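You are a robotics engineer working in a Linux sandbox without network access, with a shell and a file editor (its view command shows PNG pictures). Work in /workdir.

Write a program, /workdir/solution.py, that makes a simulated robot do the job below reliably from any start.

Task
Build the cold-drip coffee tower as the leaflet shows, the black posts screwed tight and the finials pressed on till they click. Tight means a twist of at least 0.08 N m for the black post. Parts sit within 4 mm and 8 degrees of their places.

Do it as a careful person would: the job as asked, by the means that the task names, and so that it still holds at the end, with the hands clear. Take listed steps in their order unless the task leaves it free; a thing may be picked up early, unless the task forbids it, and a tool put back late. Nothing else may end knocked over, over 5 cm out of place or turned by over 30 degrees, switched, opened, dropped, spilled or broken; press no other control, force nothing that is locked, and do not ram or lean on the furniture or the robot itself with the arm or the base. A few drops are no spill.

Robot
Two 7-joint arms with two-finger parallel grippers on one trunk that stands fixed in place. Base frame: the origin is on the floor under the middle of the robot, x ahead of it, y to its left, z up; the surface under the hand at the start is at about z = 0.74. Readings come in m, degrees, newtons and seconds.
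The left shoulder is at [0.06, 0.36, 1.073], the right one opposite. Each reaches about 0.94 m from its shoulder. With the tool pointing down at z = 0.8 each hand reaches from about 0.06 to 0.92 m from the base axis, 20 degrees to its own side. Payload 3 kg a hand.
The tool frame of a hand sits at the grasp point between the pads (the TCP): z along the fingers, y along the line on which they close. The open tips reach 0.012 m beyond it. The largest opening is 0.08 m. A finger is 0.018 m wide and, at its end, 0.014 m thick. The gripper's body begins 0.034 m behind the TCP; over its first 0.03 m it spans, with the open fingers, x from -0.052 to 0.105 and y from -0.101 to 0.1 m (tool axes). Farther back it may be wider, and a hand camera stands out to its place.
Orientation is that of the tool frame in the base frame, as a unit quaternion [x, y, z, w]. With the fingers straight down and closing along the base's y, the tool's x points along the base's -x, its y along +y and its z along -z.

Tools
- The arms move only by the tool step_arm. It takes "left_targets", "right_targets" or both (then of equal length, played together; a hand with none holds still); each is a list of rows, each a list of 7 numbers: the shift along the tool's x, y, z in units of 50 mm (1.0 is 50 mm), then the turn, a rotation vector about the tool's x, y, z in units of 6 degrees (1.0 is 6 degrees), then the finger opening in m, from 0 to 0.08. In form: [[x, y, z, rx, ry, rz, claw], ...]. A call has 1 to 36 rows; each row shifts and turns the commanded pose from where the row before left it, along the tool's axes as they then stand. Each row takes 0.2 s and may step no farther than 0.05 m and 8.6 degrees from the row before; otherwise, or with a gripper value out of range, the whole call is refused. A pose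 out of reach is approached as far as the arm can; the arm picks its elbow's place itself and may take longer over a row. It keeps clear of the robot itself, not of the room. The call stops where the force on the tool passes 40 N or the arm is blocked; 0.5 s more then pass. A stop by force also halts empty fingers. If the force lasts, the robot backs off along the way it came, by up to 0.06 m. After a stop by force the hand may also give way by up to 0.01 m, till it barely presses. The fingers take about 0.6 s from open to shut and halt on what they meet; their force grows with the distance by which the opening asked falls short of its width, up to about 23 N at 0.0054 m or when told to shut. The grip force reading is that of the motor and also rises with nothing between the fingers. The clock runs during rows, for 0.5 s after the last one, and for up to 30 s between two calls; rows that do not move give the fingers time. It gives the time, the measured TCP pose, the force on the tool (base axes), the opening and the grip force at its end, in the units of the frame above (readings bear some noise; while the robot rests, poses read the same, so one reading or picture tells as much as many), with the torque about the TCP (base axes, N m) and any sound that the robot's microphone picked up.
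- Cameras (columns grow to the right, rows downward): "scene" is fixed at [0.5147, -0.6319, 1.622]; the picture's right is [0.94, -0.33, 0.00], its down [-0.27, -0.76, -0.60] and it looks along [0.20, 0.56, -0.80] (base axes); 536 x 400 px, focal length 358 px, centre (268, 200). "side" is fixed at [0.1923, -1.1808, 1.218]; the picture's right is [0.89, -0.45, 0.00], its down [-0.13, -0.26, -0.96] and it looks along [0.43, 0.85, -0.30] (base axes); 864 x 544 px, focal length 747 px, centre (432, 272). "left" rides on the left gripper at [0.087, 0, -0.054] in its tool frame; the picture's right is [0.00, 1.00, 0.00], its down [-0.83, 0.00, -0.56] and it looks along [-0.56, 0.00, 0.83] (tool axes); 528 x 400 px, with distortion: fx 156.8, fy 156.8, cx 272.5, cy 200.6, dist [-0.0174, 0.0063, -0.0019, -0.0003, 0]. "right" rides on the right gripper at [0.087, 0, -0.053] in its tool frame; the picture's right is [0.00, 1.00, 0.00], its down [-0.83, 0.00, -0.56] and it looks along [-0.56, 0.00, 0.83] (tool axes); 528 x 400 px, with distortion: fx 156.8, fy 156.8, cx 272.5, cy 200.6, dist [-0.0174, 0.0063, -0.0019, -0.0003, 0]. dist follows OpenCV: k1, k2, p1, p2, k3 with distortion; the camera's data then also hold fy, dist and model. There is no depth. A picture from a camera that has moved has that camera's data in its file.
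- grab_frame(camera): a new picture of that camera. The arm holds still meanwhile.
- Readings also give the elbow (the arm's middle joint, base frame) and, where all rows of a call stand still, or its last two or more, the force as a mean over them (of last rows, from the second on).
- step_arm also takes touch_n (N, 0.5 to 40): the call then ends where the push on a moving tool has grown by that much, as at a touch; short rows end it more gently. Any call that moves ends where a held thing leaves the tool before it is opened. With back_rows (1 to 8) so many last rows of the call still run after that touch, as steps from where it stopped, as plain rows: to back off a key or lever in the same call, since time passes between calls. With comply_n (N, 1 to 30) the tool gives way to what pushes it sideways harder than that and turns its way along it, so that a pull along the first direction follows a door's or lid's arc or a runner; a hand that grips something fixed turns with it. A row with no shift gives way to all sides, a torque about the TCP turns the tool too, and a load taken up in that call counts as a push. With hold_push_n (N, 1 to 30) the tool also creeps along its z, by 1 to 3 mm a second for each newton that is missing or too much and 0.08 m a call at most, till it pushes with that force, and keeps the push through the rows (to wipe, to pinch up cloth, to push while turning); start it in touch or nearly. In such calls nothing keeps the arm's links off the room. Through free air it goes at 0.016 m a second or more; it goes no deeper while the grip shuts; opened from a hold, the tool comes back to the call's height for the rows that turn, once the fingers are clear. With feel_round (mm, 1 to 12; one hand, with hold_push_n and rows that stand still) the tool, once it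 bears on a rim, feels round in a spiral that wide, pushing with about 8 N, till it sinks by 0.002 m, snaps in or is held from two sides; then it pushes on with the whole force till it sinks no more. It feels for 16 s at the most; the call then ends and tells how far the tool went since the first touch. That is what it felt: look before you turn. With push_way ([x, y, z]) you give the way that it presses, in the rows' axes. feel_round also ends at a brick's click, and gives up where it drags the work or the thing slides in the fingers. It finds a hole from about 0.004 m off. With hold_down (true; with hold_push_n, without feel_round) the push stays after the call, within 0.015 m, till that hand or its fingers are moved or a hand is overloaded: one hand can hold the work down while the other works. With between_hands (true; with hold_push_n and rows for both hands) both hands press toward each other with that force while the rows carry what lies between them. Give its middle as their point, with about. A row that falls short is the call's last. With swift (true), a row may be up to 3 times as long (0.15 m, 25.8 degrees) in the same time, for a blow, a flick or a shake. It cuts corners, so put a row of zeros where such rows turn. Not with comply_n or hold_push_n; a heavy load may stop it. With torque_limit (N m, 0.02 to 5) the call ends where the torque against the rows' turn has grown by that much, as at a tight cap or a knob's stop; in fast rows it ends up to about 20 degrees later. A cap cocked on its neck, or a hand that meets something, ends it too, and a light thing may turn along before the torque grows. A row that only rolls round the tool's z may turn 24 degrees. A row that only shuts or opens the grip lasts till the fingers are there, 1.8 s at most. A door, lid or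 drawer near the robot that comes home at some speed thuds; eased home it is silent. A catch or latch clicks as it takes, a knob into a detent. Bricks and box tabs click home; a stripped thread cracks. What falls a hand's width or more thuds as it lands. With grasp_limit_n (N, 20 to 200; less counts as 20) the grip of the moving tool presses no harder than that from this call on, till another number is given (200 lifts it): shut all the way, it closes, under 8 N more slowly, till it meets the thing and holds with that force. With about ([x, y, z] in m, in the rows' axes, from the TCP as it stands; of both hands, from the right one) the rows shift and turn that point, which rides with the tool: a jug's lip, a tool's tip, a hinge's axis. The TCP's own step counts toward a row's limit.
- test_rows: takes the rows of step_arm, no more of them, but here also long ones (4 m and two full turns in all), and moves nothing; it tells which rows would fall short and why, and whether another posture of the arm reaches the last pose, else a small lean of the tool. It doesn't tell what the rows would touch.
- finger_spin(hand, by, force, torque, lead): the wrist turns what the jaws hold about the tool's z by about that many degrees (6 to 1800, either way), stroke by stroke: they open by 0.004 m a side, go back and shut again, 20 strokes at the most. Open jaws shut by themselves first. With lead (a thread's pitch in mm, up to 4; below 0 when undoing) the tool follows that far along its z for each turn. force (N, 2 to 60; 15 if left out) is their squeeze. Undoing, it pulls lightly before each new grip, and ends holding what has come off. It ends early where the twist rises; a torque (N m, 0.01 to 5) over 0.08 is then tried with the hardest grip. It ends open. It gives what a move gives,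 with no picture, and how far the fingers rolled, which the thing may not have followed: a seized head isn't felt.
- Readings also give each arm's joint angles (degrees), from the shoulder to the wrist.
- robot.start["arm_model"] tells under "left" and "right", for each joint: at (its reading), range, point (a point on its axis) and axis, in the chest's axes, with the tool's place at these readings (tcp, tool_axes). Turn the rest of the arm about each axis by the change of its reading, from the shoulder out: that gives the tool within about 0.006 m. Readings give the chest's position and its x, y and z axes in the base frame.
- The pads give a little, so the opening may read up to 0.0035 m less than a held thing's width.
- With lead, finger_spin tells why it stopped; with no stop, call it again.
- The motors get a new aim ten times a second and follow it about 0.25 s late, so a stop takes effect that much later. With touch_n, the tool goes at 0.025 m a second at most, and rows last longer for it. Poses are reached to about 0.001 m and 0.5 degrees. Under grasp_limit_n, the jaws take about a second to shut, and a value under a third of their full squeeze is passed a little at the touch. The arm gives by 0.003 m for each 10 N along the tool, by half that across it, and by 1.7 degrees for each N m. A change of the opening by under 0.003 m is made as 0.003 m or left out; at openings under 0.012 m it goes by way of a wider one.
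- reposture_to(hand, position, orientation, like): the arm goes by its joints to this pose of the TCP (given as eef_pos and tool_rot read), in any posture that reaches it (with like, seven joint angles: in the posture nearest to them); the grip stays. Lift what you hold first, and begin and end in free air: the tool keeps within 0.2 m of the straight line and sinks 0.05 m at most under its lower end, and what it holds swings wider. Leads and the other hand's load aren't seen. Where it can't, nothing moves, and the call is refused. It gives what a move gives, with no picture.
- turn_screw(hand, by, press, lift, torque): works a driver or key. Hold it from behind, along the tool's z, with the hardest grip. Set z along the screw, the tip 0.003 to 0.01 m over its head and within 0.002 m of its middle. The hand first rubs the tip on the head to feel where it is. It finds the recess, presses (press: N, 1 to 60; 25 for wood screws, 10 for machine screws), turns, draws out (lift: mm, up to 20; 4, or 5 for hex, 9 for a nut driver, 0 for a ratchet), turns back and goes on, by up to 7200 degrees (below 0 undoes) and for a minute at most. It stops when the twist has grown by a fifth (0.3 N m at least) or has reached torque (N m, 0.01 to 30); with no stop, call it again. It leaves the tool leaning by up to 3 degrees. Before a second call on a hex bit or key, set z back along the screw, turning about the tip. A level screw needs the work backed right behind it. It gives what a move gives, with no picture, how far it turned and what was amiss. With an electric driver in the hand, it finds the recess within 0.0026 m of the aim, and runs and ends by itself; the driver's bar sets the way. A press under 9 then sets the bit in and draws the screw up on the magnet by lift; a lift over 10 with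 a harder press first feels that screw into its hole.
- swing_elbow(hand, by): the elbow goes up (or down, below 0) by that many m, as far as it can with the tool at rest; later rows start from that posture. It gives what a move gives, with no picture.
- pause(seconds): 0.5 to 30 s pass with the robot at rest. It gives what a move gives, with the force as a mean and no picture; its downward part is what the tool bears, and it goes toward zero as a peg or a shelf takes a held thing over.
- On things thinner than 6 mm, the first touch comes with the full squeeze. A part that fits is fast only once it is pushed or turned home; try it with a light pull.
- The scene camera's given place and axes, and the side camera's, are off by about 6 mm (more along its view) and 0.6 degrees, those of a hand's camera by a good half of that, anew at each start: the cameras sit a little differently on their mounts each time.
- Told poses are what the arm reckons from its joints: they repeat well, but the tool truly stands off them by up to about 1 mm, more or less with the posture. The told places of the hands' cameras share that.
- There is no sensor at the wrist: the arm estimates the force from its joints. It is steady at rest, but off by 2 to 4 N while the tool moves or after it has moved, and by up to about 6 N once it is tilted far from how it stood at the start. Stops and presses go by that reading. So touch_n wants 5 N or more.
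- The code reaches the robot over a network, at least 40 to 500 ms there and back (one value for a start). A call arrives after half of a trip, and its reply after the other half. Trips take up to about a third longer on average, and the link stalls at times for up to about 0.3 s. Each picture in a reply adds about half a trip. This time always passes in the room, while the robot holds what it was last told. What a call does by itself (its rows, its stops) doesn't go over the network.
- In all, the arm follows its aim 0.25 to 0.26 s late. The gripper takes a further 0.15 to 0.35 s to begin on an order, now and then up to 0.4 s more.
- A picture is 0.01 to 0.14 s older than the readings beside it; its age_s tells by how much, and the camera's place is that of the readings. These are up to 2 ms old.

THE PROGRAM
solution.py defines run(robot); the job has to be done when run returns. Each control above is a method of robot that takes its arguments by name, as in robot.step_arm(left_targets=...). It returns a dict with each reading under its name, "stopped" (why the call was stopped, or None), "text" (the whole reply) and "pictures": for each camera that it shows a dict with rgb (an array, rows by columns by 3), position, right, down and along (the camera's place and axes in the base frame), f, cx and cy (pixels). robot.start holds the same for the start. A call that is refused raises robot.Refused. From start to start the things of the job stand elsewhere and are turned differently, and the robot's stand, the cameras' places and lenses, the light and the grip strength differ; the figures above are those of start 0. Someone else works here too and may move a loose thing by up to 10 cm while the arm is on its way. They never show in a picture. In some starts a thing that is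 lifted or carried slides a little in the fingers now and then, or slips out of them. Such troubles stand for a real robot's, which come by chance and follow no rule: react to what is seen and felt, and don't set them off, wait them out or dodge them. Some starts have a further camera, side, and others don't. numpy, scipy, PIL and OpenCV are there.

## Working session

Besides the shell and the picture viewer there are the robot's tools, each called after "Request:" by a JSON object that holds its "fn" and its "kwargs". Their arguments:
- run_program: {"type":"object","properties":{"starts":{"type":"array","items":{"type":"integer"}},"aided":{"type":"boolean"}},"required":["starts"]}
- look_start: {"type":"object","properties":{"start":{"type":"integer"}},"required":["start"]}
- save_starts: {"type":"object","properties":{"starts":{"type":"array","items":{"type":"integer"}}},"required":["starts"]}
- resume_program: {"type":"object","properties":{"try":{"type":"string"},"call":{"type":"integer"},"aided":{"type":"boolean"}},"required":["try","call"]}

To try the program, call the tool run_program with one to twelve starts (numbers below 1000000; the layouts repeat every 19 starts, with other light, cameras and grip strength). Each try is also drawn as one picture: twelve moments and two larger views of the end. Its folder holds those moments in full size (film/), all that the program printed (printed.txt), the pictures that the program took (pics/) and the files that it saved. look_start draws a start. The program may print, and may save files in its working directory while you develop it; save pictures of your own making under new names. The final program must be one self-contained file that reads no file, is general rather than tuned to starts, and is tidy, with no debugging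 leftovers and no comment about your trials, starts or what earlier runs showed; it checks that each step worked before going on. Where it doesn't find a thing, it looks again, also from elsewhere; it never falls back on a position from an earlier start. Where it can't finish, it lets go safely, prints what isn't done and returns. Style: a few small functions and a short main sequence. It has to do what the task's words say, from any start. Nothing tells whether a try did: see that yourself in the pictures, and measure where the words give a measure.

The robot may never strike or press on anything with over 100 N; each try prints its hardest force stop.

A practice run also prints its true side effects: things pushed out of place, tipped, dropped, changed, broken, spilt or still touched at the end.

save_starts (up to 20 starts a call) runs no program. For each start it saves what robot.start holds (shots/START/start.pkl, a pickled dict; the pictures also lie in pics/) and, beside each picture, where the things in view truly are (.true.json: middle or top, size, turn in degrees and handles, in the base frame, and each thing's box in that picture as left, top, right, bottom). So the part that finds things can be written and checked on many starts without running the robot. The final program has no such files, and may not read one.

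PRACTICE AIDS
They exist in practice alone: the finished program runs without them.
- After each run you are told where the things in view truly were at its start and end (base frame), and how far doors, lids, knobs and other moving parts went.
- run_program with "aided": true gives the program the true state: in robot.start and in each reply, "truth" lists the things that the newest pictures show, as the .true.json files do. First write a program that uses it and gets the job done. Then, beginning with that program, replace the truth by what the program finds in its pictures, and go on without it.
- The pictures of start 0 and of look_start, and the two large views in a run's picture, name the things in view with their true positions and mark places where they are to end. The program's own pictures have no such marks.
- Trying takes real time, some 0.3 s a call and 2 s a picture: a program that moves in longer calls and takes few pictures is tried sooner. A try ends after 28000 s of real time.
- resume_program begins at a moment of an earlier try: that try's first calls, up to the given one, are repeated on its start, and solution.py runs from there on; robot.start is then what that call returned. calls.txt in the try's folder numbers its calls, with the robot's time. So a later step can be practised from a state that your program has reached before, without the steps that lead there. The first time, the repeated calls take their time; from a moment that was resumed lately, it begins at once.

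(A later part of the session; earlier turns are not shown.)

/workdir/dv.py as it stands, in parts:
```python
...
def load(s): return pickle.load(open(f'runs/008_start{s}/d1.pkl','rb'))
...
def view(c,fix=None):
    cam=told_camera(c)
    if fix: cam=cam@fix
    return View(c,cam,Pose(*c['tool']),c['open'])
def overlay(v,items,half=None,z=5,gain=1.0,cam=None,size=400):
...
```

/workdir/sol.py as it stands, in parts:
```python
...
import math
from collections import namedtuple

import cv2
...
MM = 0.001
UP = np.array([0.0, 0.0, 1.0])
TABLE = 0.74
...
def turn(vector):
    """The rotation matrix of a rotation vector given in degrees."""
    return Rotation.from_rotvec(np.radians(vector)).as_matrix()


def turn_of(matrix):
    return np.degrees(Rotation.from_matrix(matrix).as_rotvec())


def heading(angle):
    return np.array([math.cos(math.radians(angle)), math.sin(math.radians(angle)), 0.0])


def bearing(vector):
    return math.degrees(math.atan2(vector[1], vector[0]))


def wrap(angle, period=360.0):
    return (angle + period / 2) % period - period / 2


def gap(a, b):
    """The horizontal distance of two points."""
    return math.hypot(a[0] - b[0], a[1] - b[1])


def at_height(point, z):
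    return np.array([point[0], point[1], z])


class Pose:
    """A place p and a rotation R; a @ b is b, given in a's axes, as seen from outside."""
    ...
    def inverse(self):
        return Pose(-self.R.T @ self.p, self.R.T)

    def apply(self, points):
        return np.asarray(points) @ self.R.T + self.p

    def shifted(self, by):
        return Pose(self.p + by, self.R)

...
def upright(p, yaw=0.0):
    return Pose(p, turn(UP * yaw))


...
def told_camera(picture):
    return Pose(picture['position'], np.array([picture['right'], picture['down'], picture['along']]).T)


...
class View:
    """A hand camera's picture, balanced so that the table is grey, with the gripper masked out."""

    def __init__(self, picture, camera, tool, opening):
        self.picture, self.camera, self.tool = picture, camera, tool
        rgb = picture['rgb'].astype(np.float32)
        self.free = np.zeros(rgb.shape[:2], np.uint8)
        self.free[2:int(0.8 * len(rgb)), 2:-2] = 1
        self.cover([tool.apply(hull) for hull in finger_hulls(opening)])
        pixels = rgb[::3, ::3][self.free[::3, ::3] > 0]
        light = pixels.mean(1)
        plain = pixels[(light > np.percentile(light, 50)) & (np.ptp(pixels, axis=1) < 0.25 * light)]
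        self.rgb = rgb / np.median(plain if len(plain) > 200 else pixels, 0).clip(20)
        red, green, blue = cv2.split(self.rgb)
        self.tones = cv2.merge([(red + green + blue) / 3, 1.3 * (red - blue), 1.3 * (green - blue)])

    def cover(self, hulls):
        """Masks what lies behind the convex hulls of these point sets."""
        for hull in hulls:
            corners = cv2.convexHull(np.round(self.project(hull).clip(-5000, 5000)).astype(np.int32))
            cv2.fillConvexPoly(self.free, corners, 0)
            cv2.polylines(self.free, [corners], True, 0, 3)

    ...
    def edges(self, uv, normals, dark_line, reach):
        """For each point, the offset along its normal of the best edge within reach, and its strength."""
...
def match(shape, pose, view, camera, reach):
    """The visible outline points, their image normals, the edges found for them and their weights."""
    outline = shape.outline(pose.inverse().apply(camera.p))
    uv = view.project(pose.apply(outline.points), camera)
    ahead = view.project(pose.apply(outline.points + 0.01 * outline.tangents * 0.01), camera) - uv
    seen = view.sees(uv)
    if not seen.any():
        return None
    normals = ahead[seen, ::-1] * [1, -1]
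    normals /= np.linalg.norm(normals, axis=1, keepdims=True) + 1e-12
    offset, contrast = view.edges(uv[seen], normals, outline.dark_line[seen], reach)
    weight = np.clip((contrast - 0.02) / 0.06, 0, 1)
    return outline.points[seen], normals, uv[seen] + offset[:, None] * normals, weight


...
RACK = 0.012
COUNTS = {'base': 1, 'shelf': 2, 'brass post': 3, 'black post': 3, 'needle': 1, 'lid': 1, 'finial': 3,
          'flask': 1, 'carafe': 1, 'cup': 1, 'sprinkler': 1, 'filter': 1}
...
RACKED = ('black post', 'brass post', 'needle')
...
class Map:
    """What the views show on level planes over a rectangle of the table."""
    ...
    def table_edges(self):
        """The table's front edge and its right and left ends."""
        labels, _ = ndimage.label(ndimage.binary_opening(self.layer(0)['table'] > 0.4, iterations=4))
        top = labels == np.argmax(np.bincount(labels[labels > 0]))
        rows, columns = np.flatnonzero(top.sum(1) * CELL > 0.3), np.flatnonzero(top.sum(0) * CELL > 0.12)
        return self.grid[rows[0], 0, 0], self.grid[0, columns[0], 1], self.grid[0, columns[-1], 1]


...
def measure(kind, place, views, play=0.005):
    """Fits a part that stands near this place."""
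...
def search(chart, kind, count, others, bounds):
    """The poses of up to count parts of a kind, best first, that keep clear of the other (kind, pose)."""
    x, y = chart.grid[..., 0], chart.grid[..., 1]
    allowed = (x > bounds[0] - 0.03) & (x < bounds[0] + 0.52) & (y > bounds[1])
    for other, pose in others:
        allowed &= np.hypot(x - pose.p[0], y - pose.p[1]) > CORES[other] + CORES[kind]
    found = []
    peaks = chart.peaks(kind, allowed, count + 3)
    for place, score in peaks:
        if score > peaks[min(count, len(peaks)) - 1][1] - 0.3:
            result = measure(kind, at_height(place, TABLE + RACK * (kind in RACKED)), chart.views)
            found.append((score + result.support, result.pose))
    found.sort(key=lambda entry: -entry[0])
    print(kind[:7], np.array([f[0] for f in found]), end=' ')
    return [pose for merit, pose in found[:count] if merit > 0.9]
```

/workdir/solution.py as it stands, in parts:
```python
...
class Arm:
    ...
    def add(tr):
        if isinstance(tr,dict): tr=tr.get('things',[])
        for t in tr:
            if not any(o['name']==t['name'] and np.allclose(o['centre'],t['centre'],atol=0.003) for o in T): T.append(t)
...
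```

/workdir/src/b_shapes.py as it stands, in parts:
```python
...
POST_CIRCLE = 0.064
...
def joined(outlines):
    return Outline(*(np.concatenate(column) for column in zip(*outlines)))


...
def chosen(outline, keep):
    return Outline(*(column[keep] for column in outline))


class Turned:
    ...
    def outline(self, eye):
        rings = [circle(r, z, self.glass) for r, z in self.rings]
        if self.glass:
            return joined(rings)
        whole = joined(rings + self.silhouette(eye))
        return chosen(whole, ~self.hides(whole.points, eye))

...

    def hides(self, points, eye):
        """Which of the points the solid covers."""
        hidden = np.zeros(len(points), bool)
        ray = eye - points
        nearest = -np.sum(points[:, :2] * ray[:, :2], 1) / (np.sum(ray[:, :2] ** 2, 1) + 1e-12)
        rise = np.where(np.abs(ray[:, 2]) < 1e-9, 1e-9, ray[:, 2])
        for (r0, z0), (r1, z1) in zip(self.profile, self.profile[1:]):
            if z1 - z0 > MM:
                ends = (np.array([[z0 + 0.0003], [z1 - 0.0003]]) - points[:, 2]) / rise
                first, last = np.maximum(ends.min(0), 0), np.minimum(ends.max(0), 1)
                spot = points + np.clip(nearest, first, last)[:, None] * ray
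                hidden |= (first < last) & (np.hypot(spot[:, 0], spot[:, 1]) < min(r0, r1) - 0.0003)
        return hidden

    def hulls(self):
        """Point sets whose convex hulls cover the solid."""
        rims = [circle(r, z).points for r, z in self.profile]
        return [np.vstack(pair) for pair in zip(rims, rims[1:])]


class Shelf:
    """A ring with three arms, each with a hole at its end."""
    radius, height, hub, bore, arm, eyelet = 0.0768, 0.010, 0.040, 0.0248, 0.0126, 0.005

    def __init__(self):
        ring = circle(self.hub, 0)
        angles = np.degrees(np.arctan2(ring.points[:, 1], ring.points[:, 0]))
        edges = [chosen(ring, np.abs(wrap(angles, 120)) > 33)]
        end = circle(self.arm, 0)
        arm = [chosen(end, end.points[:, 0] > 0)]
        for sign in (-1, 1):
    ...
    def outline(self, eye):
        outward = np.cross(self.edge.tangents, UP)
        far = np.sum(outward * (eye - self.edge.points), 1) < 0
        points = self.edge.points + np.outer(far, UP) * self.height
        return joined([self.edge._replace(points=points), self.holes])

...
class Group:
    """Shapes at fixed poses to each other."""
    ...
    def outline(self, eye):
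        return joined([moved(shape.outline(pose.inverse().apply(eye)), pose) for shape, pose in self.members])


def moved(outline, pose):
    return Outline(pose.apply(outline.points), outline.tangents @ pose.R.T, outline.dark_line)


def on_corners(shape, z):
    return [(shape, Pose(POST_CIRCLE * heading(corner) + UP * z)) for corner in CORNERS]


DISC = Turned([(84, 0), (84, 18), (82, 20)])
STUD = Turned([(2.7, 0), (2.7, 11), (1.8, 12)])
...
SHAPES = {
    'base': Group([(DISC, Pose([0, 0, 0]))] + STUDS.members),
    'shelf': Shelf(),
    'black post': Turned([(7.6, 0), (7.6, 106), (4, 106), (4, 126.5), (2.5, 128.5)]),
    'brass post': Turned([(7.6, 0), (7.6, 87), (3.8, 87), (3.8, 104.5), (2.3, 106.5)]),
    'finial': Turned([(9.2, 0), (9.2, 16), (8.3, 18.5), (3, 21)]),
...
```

```bash
cd /workdir && python - <<'E'
s=open('src/b_shapes.py').read()
s=s.replace('''    def hulls(self):
        feet =''','''    def hides(self, points, eye):
        share = (self.height / 2 - points[:, 2]) / (eye[2] - points[:, 2])
        spot = points + share[:, None] * (eye - points)
        radius = np.hypot(spot[:, 0], spot[:, 1])
        aside = radius * np.abs(np.sin(np.radians(wrap(np.degrees(np.arctan2(spot[:, 1], spot[:, 0])), 120))))
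        solid = (radius < self.hub + 0.004) | (aside < self.arm + 0.003) & (radius < self.radius + 0.003)
        return (share > 0) & solid

    def hulls(self):
        feet =''')
s=s.replace('''        return joined([moved(shape.outline(pose.inverse().apply(eye)), pose) for shape, pose in self.members])
''','''        outlines = [moved(shape.outline(pose.inverse().apply(eye)), pose) for shape, pose in self.members]
        whole = joined(outlines)
        owner = np.repeat(np.arange(len(outlines)), [len(outline.points) for outline in outlines])
        seen = np.ones(len(owner), bool)
        for number, (shape, pose) in enumerate(self.members):
            if not shape.glass:
                back = pose.inverse()
                seen &= (owner == number) | ~shape.hides(back.apply(whole.points), back.apply(eye))
        return chosen(whole, seen)
''')
s=s.replace("    radius, height, hub,","    glass = False\n    radius, height, hub,")
open('src/b_shapes.py','w').write(s)
s=open('src/a_head.py').read()
s=s.replace("from collections import namedtuple","from collections import namedtuple\nfrom dataclasses import dataclass")
open('src/a_head.py','w').write(s)
s=open('src/c_vision.py').read()
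s=s.replace('''    def __init__(self, picture, camera, tool, opening):
        self.picture, self.camera, self.tool = picture, camera, tool
''','''    def __init__(self, picture, mount, tool, opening):
        self.picture, self.camera, self.tool = picture, told_camera(picture) @ mount, tool
''').replace("0.01 * outline.tangents * 0.01","1e-4 * outline.tangents")
open('src/c_vision.py','w').write(s)
s=open('dv.py').read()
s=s.replace('''    cam=told_camera(c)
    if fix: cam=cam@fix
    return View(c,cam,Pose(*c['tool']),c['open'])''','''    return View(c,fix or Pose([0,0,0]),Pose(*c['tool']),c['open'])''')
open('dv.py','w').write(s)
s=open('src/d_search.py').read()
s=s.replace("    print(kind[:7], np.array([f[0] for f in found]), end=' ')\n","")
open('src/d_search.py','w').write(s)
E
cat > src/e_hand.py <<'E'


# ---------------------------------------------------------------- the arms

OPEN = 0.08
FLANGE, WRIST_OFFSET, ARM_LENGTH = 0.207, 0.088, 0.719


class Trouble(Exception):
    """A step went wrong."""


def tool_pose(point, yaw, pitch=0.0):
    """Fingers down, the camera behind them as seen along yaw, and the tips pitched along yaw."""
    return Pose(point, turn(UP * yaw) @ turn([0, -pitch, 0]) @ np.diag([-1.0, 1.0, -1.0]))


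def tool_yaw(pose):
    return bearing(pose.R[:, 1]) - 90


def eased(length):
    """The shares of a move at the ends of its rows, for a length in full steps."""
    steps = np.ones(max(1, math.ceil(length)))
    if length > 1.5:
        steps = np.r_[0.5, steps[1:], 0.5]
    return np.cumsum(steps) / steps.sum()


class Hand:
    def __init__(self, robot, side):
        self.robot, self.side, self.sign = robot, side, 1 if side == 'left' else -1
        self.shoulder = np.add(robot.start['chest position'], [0.06, 0.36 * self.sign, 0])
        self.rest = tool_pose([0.33, 0.42 * self.sign, 1.12], 0)
        self.mount = Pose([0, 0, 0])
        self.claw = OPEN
        self.load = None
        self.read(robot.start)

    def read(self, reply):
        self.reply = reply
        self.pose = Pose(reply[f'{self.side}_eef_pos'], Rotation.from_quat(reply[f'{self.side}_tool_rot']).as_matrix())
        self.opening = reply[f'{self.side}_opening']
        self.force = np.array(reply[f'{self.side}_force'])
        return reply['stopped']

    def azimuth(self, point):
        return bearing(point - self.shoulder)

    def twist(self, pose):
        """The wrist's turn from the middle of its range."""
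        return wrap(tool_yaw(pose) - self.azimuth(pose.p) + 45 * self.sign)

    def wrist(self, pose):
        axis = pose.R[:, 2]
        flange = pose.p - FLANGE * axis
        outward = flange - self.shoulder - (flange - self.shoulder) @ axis * axis
        return flange - WRIST_OFFSET * outward / np.linalg.norm(outward)

    def spare_reach(self, pose):
        return ARM_LENGTH - np.linalg.norm(self.wrist(pose) - self.shoulder)

    def reaches(self, pose):
        return self.spare_reach(pose) > 0.008 and abs(self.twist(pose)) < 152

    def drawn_in(self, pose):
        """The pose, drawn toward the shoulder till it is within reach."""
        while self.spare_reach(pose) < 0.006:
            pose = pose.shifted(-0.003 * heading(self.azimuth(pose.p)))
        return pose

    def between(self, start, end, step):
        """The poses of the rows from start to end, turning the way that the wrist can go."""
        spin = self.twist(end) - self.twist(start) + wrap(self.azimuth(end.p) - self.azimuth(start.p))
        tilt = turn_of(start.R.T @ turn(-UP * spin) @ end.R)
        length = max(np.linalg.norm(end.p - start.p) / step, math.hypot(spin, np.linalg.norm(tilt)) / 7.8)
        return [Pose(start.p + share * (end.p - start.p), turn(UP * spin * share) @ start.R @ turn(tilt * share))
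                for share in eased(length)]

    def move(self, *stations, step=0.045, **options):
        """Goes through the poses and tells why it was stopped, if it was."""
        path = [self.pose]
        for station in stations:
            path += self.between(path[-1], station, step)
        steps = [before.inverse() @ after for before, after in zip(path, path[1:])]
        rows = [[*map(float, s.p / 0.05), *map(float, turn_of(s.R) / 6), float(self.claw)] for s in steps]
        for first in range(0, len(rows), 36):
            if self.read(self.robot.step_arm(**{f'{self.side}_targets': rows[first:first + 36]}, **options)):
                break
        return self.reply['stopped']

    def go(self, *stations):
        """Moves through free air and makes sure of arriving."""
        for _ in range(3):
            if self.move(*stations):
                raise Trouble(f'the {self.side} arm was stopped: {self.reply["stopped"]}')
            miss = self.pose.inverse() @ stations[-1]
            if np.linalg.norm(miss.p) < 0.002 and miss.lean < 1 and abs(miss.yaw) < 1:
                return
            stations = stations[-1:]
        raise Trouble(f'the {self.side} arm does not get to {stations[-1].p.round(3)}')

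    def rise(self, by):
        self.go(self.pose.shifted(UP * by))

    def grip(self, opening):
        self.claw = float(np.clip(opening, 0, OPEN))
        self.read(self.robot.step_arm(**{f'{self.side}_targets': [[0.0] * 6 + [self.claw]]}))

    def look(self):
        picture = self.robot.grab_frame(camera=self.side)['pictures'][self.side]
        return View(picture, self.mount, self.pose, self.opening)
E
cat > src/f_plan.py <<'E'


# ---------------------------------------------------------------- planning grips and ways

# height: of the TCP over the part's underside; width: the opening that holds it;
# entry: how far over its seat the part first meets the tower.
Grip = namedtuple('Grip', 'height width entry')
GRIPS = {
    'black post': Grip(0.102, 0.0151, 0.012), 'carafe': Grip(0.090, 0.0475, 0.004),
    'shelf': Grip(0.0135, 0.0155, 0.022), 'cup': Grip(0.056, 0.0576, 0.014),
    'filter': Grip(0.051, 0.0119, 0.058), 'sprinkler': Grip(0.0195, 0.0562, 0.007),
    'brass post': Grip(0.082, 0.0151, 0.012), 'finial': Grip(0.016, 0.0187, 0.010),
    'flask': Grip(0.093, 0.0515, 0.010), 'lid': Grip(0.019, 0.0536, 0.007),
    'needle': Grip(0.118, 0.0173, 0.109), 'base': Grip(0.0345, 0.0055, 0.0),
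}
Plan = namedtuple('Plan', 'cost take put held')


@dataclass(eq=False)
class Part:
    kind: str
    pose: Pose


def columns_of(kind, pose):
    """Upright cylinders (x, y, radius, top) that enclose a part."""
    if kind in ('base', 'shelf'):
        hub, end, top = (0.084, 0.003, 0.032) if kind == 'base' else (0.042, 0.015, 0.010)
        corners = [pose.apply(POST_CIRCLE * heading(corner)) for corner in CORNERS]
        return [(*pose.p[:2], hub, pose.p[2] + min(top, 0.020))] + [(*c[:2], end, c[2] + top) for c in corners]
    return [(*pose.p[:2], radius, pose.p[2] + z) for radius, z in SHAPES[kind].profile[1:]]


def box_points(xs, ys, z):
    return [(x, y, z) for x in np.linspace(*xs, 2 + int((xs[1] - xs[0]) / 0.008))
            for y in np.linspace(*ys, 2 + int((ys[1] - ys[0]) / 0.008))]


PALM = np.array(box_points((-0.052, 0.022), (-0.101, 0.101), -0.034) + box_points((0.03, 0.036), (-0.101, 0.101), -0.04)
                + box_points((0.04, 0.105), (-0.022, 0.022), -0.036) + box_points((-0.055, 0.04), (-0.104, 0.104), -0.09))


def clearance(hand, pose, opening, columns, walls):
    """How near the hand and forearm come to the columns, the table, the leaflet and the wall."""
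    fingers = [(x, side * (opening / 2 + y), z) for x in (-0.01, 0.01) for side in (-1, 1)
               for z, thick in ((0.012, 0.014), (-0.02, 0.02)) for y in (0, thick)]
    wrist = hand.wrist(pose)
    links = [pose.apply([0, 0, -z]) for z in (0.13, 0.17, 0.21)]
    links += [wrist + share * (hand.shoulder + UP * 0.1 - wrist) for share in np.linspace(0, 0.6, 10)]
    points = np.vstack([pose.apply(fingers), pose.apply(PALM), links])
    radii = np.r_[np.zeros(len(fingers) + len(PALM)), [0.06] * 3, [0.075] * 10]
    aside = np.hypot(points[:, :1] - columns[:, 0], points[:, 1:2] - columns[:, 1]) - columns[:, 2]
    above = points[:, 2:] - columns[:, 3]
    distance = np.where((aside > 0) & (above > 0), np.hypot(aside, above), np.maximum(aside, above)).min(1)
    back, left = walls
    room = np.minimum(0.88 * (back - points[:, 0]) + 0.47 * (points[:, 2] - TABLE), left - points[:, 1])
    return min(np.min(distance - radii), max(np.min(room - radii), -0.03) / 3 + 0.01,
               points[len(fingers):, 2].min() - TABLE)


def holds(kind, pitch):
    """The part's possible poses in the tool's axes."""
    point, yaws = UP * GRIPS[kind].height, [0]
    if kind == 'shelf':
        point, yaws = point - heading(0) * (Shelf.hub + Shelf.bore) / 2, [90, -90]
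    if kind == 'base':
        point, yaws = point + heading(0) * POST_CIRCLE, range(0, 360, 30)
    return [tool_pose(point, yaw, pitch).inverse() for yaw in yaws]


def best_pose(hand, kind, pose, held, lift, columns, walls):
    """The cost and the tool pose of the best way to hold a part at this pose."""
    options = [(np.inf, None)]
    for yaw in CORNERS if kind in ('base', 'shelf') else range(0, 360, 10):
        tool = pose @ upright([0, 0, 0], yaw) @ held.inverse()
        if hand.reaches(tool) and hand.reaches(tool.shifted(UP * lift)):
            room = clearance(hand, tool, GRIPS[kind].width + 0.016, columns, walls)
            cost = max(0, 0.02 - room) * 50 + max(0, 0.004 - room) * 1500 + abs(hand.twist(tool)) / 900
            options.append((cost + max(0, 0.04 - hand.spare_reach(tool)) * 5, tool))
    return min(options, key=lambda option: option[0])


def plan_carry(hand, part, target, entry, around_part, around_target, walls, pitches):
    """The cheapest way for this hand to take the part and to set it down at the target."""
    plans = [Plan(np.inf, None, None, None)]
    for pitch in pitches:
        if min(plan.cost for plan in plans) > abs(pitch) / 10:
            for held in holds(part.kind, pitch):
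                taking, take = best_pose(hand, part.kind, part.pose, held, 0.04, around_part, walls)
                putting, put = best_pose(hand, part.kind, target, held, entry + 0.015, around_target, walls)
                plans.append(Plan(taking + putting + abs(pitch) / 10, take, put, held))
    return min(plans, key=lambda plan: plan.cost)


def travel_height(start, end, columns, hang):
    """A height of the TCP at which the hand, with a load that hangs this far, clears all on its way."""
    way = np.linspace(start[:2], end[:2], 25)
    aside = np.min(np.linalg.norm(way[:, None] - columns[:, :2], axis=2), 0) - columns[:, 2]
    needs = np.where(aside < 0.11, columns[:, 3] + hang, np.where(aside < 0.15, columns[:, 3] - 0.02, 0))
    return max(needs.max(), TABLE + hang) + 0.015
E
cat > src/g_job.py <<'E'


# ---------------------------------------------------------------- the job

def seats(kind, z, corners=False):
    return [(kind, pose) for _, pose in on_corners(None, z * MM)] if corners else [(kind, Pose(UP * z * MM))]


STEPS = (seats('black post', 20, True) + seats('carafe', 20) + seats('shelf', 126) + seats('cup', 122)
         + seats('filter', 125) + seats('sprinkler', 175) + seats('brass post', 136, True) + seats('shelf', 223)
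         + seats('finial', 233, True) + seats('flask', 223) + seats('lid', 312) + seats('needle', 219))
LEFT_HANDED = ('black post', 'brass post', 'shelf')
PITCHES = (0, -10, -20, -30, -40)


class Bench:
    """The two hands, the parts on the table and the tower."""

    def __init__(self, robot):
        self.robot = robot
        self.left, self.right = Hand(robot, 'left'), Hand(robot, 'right')
        self.parts, self.built, self.holders = [], [], []
        self.base = self.edges = self.walls = None

    def hand_for(self, kind):
        return self.left if kind in LEFT_HANDED else self.right

    def tower(self):
        return Group(SHAPES['base'].members + [(SHAPES[kind], seat) for kind, seat in self.built])

    def columns(self, without=(), built=None):
        things = [(part.kind, part.pose) for part in self.parts if part not in without]
        if self.base not in without:
            things += [('base', self.base.pose)]
        things += [(kind, self.base.pose @ seat) for kind, seat in (self.built if built is None else built)]
        return np.array([column for thing in things for column in columns_of(*thing)] + self.holders)


def park(bench, hand):
    if gap(hand.pose.p, hand.rest.p) > 0.01:
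        travel(bench, hand, hand.rest)


def travel(bench, hand, goal):
    """Goes up, across and down to the goal, with the other hand out of the way."""
    if goal is not hand.rest:
        park(bench, bench.left if hand is bench.right else bench.right)
    hang = 0.015 if hand.load is None else GRIPS[hand.load.kind].height
    height = travel_height(hand.pose.p, goal.p, bench.columns([hand.load]), hang) if bench.base else 1.0
    ends = [hand.drawn_in(Pose(at_height(pose.p, max(height, pose.p[2])), pose.R)) for pose in (hand.pose, goal)]
    stations = [hand.pose] + ends + [goal]
    hand.go(*[after for before, after in zip(stations, stations[1:])
              if after is goal or np.linalg.norm(after.p - before.p) > 0.002 or after is ends[1]])


def calibrate(bench, hand, kind, pose):
    """Finds how the hand's camera sits on its mount, from looks at one part from several sides."""
    views = []
    for twist, z in ((120, 1.0), (120, 0.91), (40, 0.91), (-40, 0.91), (-120, 0.91)):
        yaw = hand.azimuth(pose.p) + (twist - 45) * hand.sign
        travel_clear = hand.drawn_in(tool_pose(at_height(pose.p, 1.0), yaw))
        goal = Pose(at_height(travel_clear.p, z), travel_clear.R)
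        hand.go(goal) if views else travel(bench, hand, goal)
        views.append(hand.look())
    pose = measure(kind, pose.p, views, 0.01).pose
    result = fit(SHAPES[kind], pose, views, [0.005, 0.005, 0.0003, 0, 0, 3], (8, 6, 4, 3, 2, 2, 2),
                 [0.003, 0.003, 0.004, 0.5, 0.5, 0.5])
    if result.support < 0.5:
        raise Trouble(f'the {hand.side} camera does not show the {kind} clearly')
    hand.mount = hand.mount @ result.camera
    return views


def survey(bench):
    """Looks the table over, calibrates the hand cameras on the way and finds the parts."""
    everything, low, high = [], (0.3, -0.8), (1.04, 0.62)
    for hand, kind, stations in (
            (bench.right, 'base', ((0.53, -0.52, 0), (0.76, -0.52, 60), (0.76, -0.3, 120), (0.53, -0.3, 0),
                                   (0.53, -0.08, 0), (0.74, -0.08, 120))),
            (bench.left, 'shelf', ((0.53, 0.36, 0), (0.76, 0.38, -90), (0.76, 0.14, -120), (0.53, 0.12, 0)))):
        views = []
        for x, y, yaw in stations:
            travel(bench, hand, tool_pose([x, y, 1.0], yaw))
            views.append(hand.look())
        chart = Map(views, low, high)
        bench.edges = bench.edges or chart.table_edges()
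        found = search(chart, kind, 1, [], bench.edges)
        if not found:
            raise Trouble(f'no {kind} is to be seen')
        views += calibrate(bench, hand, kind, found[0])
        for view in views:
            view.camera = told_camera(view.picture) @ hand.mount
        everything += views
    chart = Map(everything, low, high)
    for kind, count in COUNTS.items():
        others = [(part.kind, part.pose) for part in bench.parts]
        bench.parts += [Part(kind, pose) for pose in search(chart, kind, count, others, bench.edges)]
    bench.base = bench.parts.pop(0)
    bench.holders = [(*part.pose.p[:2], 0.035, TABLE + RACK) for part in bench.parts if part.kind in RACKED]
    bench.walls = bench.edges[0] + 0.45, max(part.pose.p[1] for part in bench.parts) + 0.11


def take(bench, hand, part, plan):
    """Looks at a part from close by, grips it and lifts it."""
    shape, grip = SHAPES[part.kind], GRIPS[part.kind]
    tool_on_part = part.pose.inverse() @ plan.take
    hand.claw = OPEN
    travel(bench, hand, hand.drawn_in(plan.take.shifted(UP * (shape.height - grip.height + 0.035))))
    result = fit(shape, part.pose, [hand.look()], [0.005, 0.005, 0, 0, 0, 3 * (part.kind == 'shelf')])
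    note('take', part.kind, result, part.pose)
    if result.support < 0.25:
        raise Trouble(f'the {part.kind} is not where it was')
    part.pose = result.pose
    tool = part.pose @ tool_on_part
    hand.claw = min(OPEN, grip.width + 0.018)
    hand.go(tool.shifted(UP * (shape.height - grip.height + 0.017)))
    if hand.move(tool, step=0.005, touch_n=10):
        raise Trouble(f'the fingers met something at the {part.kind}')
    hand.grip(0)
    if abs(hand.opening - grip.width) > 0.003:
        raise Trouble(f'the {part.kind} is not between the fingers')
    hand.load = Part(part.kind, hand.pose.inverse() @ part.pose)
    bench.parts.remove(part)
    hand.move(hand.pose.shifted(UP * 0.03), step=0.015)


def sight(bench, hand, view):
    """Measures the part in the hand and the tower in one picture."""
    shape = SHAPES[hand.load.kind]
    expected = hand.pose @ hand.load.pose
    along_fingers = upright(hand.pose.p, tool_yaw(hand.pose))
    inside = along_fingers.inverse() @ expected
    result = fit(Group([(shape, inside)]), along_fingers, [view], [0.003, 0.002, 0.0005, 0.3, 1, 2 * (hand.load.kind == 'shelf')])
    held = result.pose @ inside
    note('held', hand.load.kind, result, along_fingers, held)
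    hand.load.pose = hand.pose.inverse() @ held
    view.cover([held.apply(hull) for hull in shape.hulls()])
    result = fit(bench.tower(), bench.base.pose, [view], [0.004, 0.004, 0, 0, 0, 3])
    note('tower', 'base', result, bench.base.pose)
    bench.base.pose = result.pose


def tool_for(hand, target):
    """The tool pose nearest to the present one that sets the held part upright at the target."""
    held = hand.pose @ hand.load.pose
    spin = wrap(held.yaw - target.yaw, 120 if hand.load.kind == 'shelf' else 1e-6)
    return upright(target.p, held.yaw - spin) @ hand.load.pose.inverse()


def install(bench, kind, seat):
    hand, grip = bench.hand_for(kind), GRIPS[kind]
    target = bench.base.pose @ seat
    plans = [(plan_carry(hand, part, target, grip.entry, bench.columns([part]), bench.columns([part]), bench.walls,
                         PITCHES), part) for part in bench.parts if part.kind == kind]
    plan, part = min(plans, key=lambda entry: entry[0].cost)
    note('plan', kind, plan)
    take(bench, hand, part, plan)
    back = -0.02 * heading(tool_yaw(plan.put))
    travel(bench, hand, hand.drawn_in(plan.put.shifted(UP * (grip.entry + 0.015) - back)))
    sight(bench, hand, hand.look())
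    tool = tool_for(hand, bench.base.pose @ seat)
    hand.go(tool.shifted(UP * (grip.entry + 0.004)))
    note('above', kind, hand)
    hand.move(tool.shifted(-UP * 0.004), step=0.0025, touch_n=8)
    note('down', kind, hand, tool)
    if kind == 'black post':
        for _ in range(4):
            if hand.read(bench.robot.finger_spin(hand=hand.side, by=1800, force=20, torque=0.12, lead=1)):
                break
        note('spun', kind, hand, tool)
    if kind == 'finial':
        hand.move(tool.shifted(-UP * 0.012), step=0.001, touch_n=30)
        note('pressed', kind, hand, tool)
    hand.grip(grip.width + (0.005 if kind == 'filter' else 0.012))
    hand.load = None
    bench.built.append((kind, seat))
    hand.rise(SHAPES[kind].height - grip.height + 0.035 + 0.012 * (kind == 'filter'))
    hand.grip(OPEN)
    result = fit(bench.tower(), bench.base.pose, [hand.look()], [0.004, 0.004, 0, 0, 0, 3])
    note('after', 'base', result, bench.base.pose)
    bench.base.pose = result.pose


def run(robot):
    bench = Bench(robot)
    survey(bench)
    note('survey', '', bench)
    for kind, seat in STEPS:
        install(bench, kind, seat)
    for hand in (bench.left, bench.right):
        park(bench, hand)
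E
cat > src/zdev.py <<'E'


# ================================================================ development harness
import sys, pickle, time, traceback
np.set_printoptions(precision=1, suppress=True, linewidth=200)
NAME={'tower base':'base','three-armed shelf':'shelf','brass finial':'finial','ceramic filter':'filter','sprinkler plate':'sprinkler','flask lid':'lid','drip needle':'needle','small carafe':'carafe','grounds cup':'cup','water flask':'flask','black post':'black post','brass post':'brass post'}
REC={'pics':[],'fits':[],'truth':[],'states':{}}
class Proxy:
    def __init__(s,r): s.r=r; s.start=r.start; s.Refused=r.Refused; s.n=0; s.truth=r.start.get('truth',[]); s.clock=0
    def __getattr__(s,name):
        def call(**kw):
            rep=getattr(s.r,name)(**kw); s.n+=1; s.clock=rep.get('clock',s.clock)
            if 'truth' in rep: s.truth=rep['truth'] if isinstance(rep['truth'],list) else rep['truth'].get('things',[])
            if name=='grab_frame':
                REC['pics'].append(dict(rep['pictures'][kw['camera']],call=s.n,side=kw['camera'],truth=s.truth)); rep['pictures'][kw['camera']]['no']=len(REC['pics'])-1
            else:
                extra={k:v for k,v in rep.items() if not k.startswith(('left_','right_','chest')) and k not in('text','clock','pictures','truth','stopped','taken')}
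                lines=[l for l in rep['text'].split('\n') if l and not l.startswith(('left_','right_','chest','clock'))]
                if rep['stopped'] or extra or name!='step_arm' or lines: print('   #%d %.0fs'%(s.n,s.clock),name,rep['stopped'],extra,' / '.join(lines)[:300])
            return rep
        return call
def tpose(t):
    p=np.array([*t['centre'][:2],t['foot_top_z'][0]]); k=NAME[t['name']]
    if k=='shelf': p-=0.016*heading(t['yaw']+90)
    return upright(p,t['yaw']+90)
def vs_truth(kind,pose):
    c=[t for t in PX.truth if NAME.get(t['name'])==kind]
    if not c: return ''
    t=min(c,key=lambda t:np.linalg.norm(tpose(t).p-pose.p)); q=tpose(t)
    if np.linalg.norm(q.p-pose.p)>0.04: return ''
    return 'err %s tilt %s'%((pose.p-q.p)*1e3,t['tilt'])+(' yaw %.1f'%wrap(pose.yaw-q.yaw,120) if kind in('base','shelf') else '')
_fit=fit
def fit(shape,pose,views,*a,**k):
    r=_fit(shape,pose,views,*a,**k)
    if len(views)==1: REC['fits'].append((views[0].picture['no'],pickle.dumps(shape_key(shape)),(pose.p,pose.R),(r.pose.p,r.pose.R),r.support))
    return r
def shape_key(shape):
    if isinstance(shape,Group): return [(shape_key(s),(p.p,p.R)) for s,p in shape.members]
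    return [k for k,v in dict(SHAPES,DISC=DISC,STUD=STUD).items() if v is shape][0]
_view=View.__init__
def _vinit(s,picture,mount,tool,opening):
    _view(s,picture,mount,tool,opening); REC['pics'][picture['no']].update(tool=(tool.p,tool.R),open=opening,mount=(mount.p,mount.R))
View.__init__=_vinit
def note(tag,kind,*a):
    h='#%d %.0fs %s %s'%(PX.n,PX.clock,tag,kind)
    if a and isinstance(a[0],Fit):
        d=a[1].inverse()@a[0].pose
        print(h,'pic',len(REC['pics'])-1,'sup %.2f'%a[0].support,'moved',d.p*1e3,turn_of(d.R),vs_truth(kind,a[2] if len(a)>2 else a[0].pose))
    elif a and isinstance(a[0],Hand):
        hd=a[0]; print(h,'f',hd.force,'open %.1f'%(hd.opening*1e3),'off',(hd.pose.p-a[1].p)*1e3 if len(a)>1 else '')
    elif a and isinstance(a[0],Plan):
        p=a[0]; print('=====',h,'cost %.2f'%p.cost,*(('take',p.take.p*1e3,'yaw %.0f'%tool_yaw(p.take),'put yaw %.0f pitch %.0f'%(tool_yaw(p.put),180-p.put.lean)) if p.take and p.put else ()))
    elif a and isinstance(a[0],Bench):
        b=a[0]; print(h,np.array(b.edges)*1e3,[(hd.mount.p*1e3,turn_of(hd.mount.R)) for hd in (b.left,b.right)])
        for p in [b.base]+b.parts: print('     ',p.kind,p.pose.p*1e3,'%.0f'%p.pose.yaw,vs_truth(p.kind,p.pose))
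    else: print(h,*a)
_run=run
def run(robot):
    global PX
    out=sys.stdout; sys.stdout=open('log.txt','w',buffering=1); PX=Proxy(robot); t0=time.time()
    try: _run(PX)
    except Exception: traceback.print_exc(file=sys.stdout); print('FAILED',traceback.format_exc().split('\n')[-2][:150],file=out)
    finally:
        print('wall %.0f sim %.0f calls %d'%(time.time()-t0,PX.clock,PX.n))
        for p in REC['pics']: p['rgb']=cv2.imencode('.png',np.asarray(p['rgb']))[1]
        pickle.dump(REC,open('rec.pkl','wb')); sys.stdout=out
E
cat > build.sh <<'E'
cd /workdir; cat src/[a-z]_*.py > sol.py; cat sol.py src/zdev.py > solution.py; python -m pyflakes sol.py 2>/dev/null | grep -v "'note'"; python -c "import solution"
E
sh build.sh; wc sol.py
```

```text
  923  5334 43296 sol.py
```

Request:
{"fn": "run_program", "kwargs": {"starts": [15], "aided": true}}

```text
start 15: the program ran to its end; ended at 831 s after 324 calls; force stops 0; side effects: none; picture: runs/009_start15/film.png
truly, at the start (base frame, m): tower base middle [0.602, -0.107, 0.756], turned 3.0 degrees; three-armed shelf middle [0.525, 0.095, 0.745], turned 35.0 degrees; three-armed shelf middle [0.722, 0.098, 0.745], turned 136.0 degrees; brass post middle [0.626, 0.277, 0.805], turned -78.0 degrees; brass post middle [0.684, 0.289, 0.805], turned -78.0 degrees; brass post middle [0.743, 0.301, 0.805], turned -78.0 degrees; small carafe middle [0.712, -0.374, 0.784], turned -116.0 degrees; grounds cup middle [0.525, -0.436, 0.77], turned 123.0 degrees; ceramic filter middle [0.436, -0.381, 0.765], turned 142.0 degrees; sprinkler plate middle [0.784, -0.17, 0.747], turned 21.0 degrees; water flask middle [0.65, -0.554, 0.788], turned 114.0 degrees; flask lid middle [0.453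, -0.152, 0.748], turned -19.0 degrees; drip needle middle [0.561, -0.307, 0.813], turned -52.0 degrees; black post middle [0.615, 0.328, 0.816], turned -78.0 degrees; brass finial middle [0.474, -0.215, 0.75], turned 98.0 degrees; black post middle [0.674, 0.34, 0.816], turned -78.0 degrees
truly, at the end (base frame, m): tower base middle [0.601, -0.106, 0.756], turned 3.0 degrees; three-armed shelf middle [0.6, -0.09, 0.869], turned 3.0 degrees; three-armed shelf middle [0.588, -0.114, 0.965], turned 124.0 degrees; brass post middle [0.658, -0.134, 0.927], turned -56.0 degrees; brass post middle [0.548, -0.141, 0.927], turned 166.0 degrees; brass post middle [0.597, -0.042, 0.927], turned -135.0 degrees; small carafe middle [0.601, -0.107, 0.804], turned -63.0 degrees; grounds cup middle [0.601, -0.107, 0.89], turned 157.0 degrees; ceramic filter middle [0.601, -0.107, 0.888], turned 174.0 degrees; sprinkler plate middle [0.601, -0.106, 0.922], turned 85.0 degrees; water flask middle [0.601, -0.105, 1.004], turned 157.0 degrees; flask lid middle [0.6, -0.105, 1.054], turned 35.0 degrees; drip needle middle [0.6, -0.105, 1.017], turned -27.0 degrees; black post middle [0.597, -0.042, 0.824], turned -21.0 degrees; brass finial middle [0.548, -0.141, 0.981], turned 73.0 degrees; black post middle [0.548, -0.141, 0.824], turned -28.0 degrees
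```

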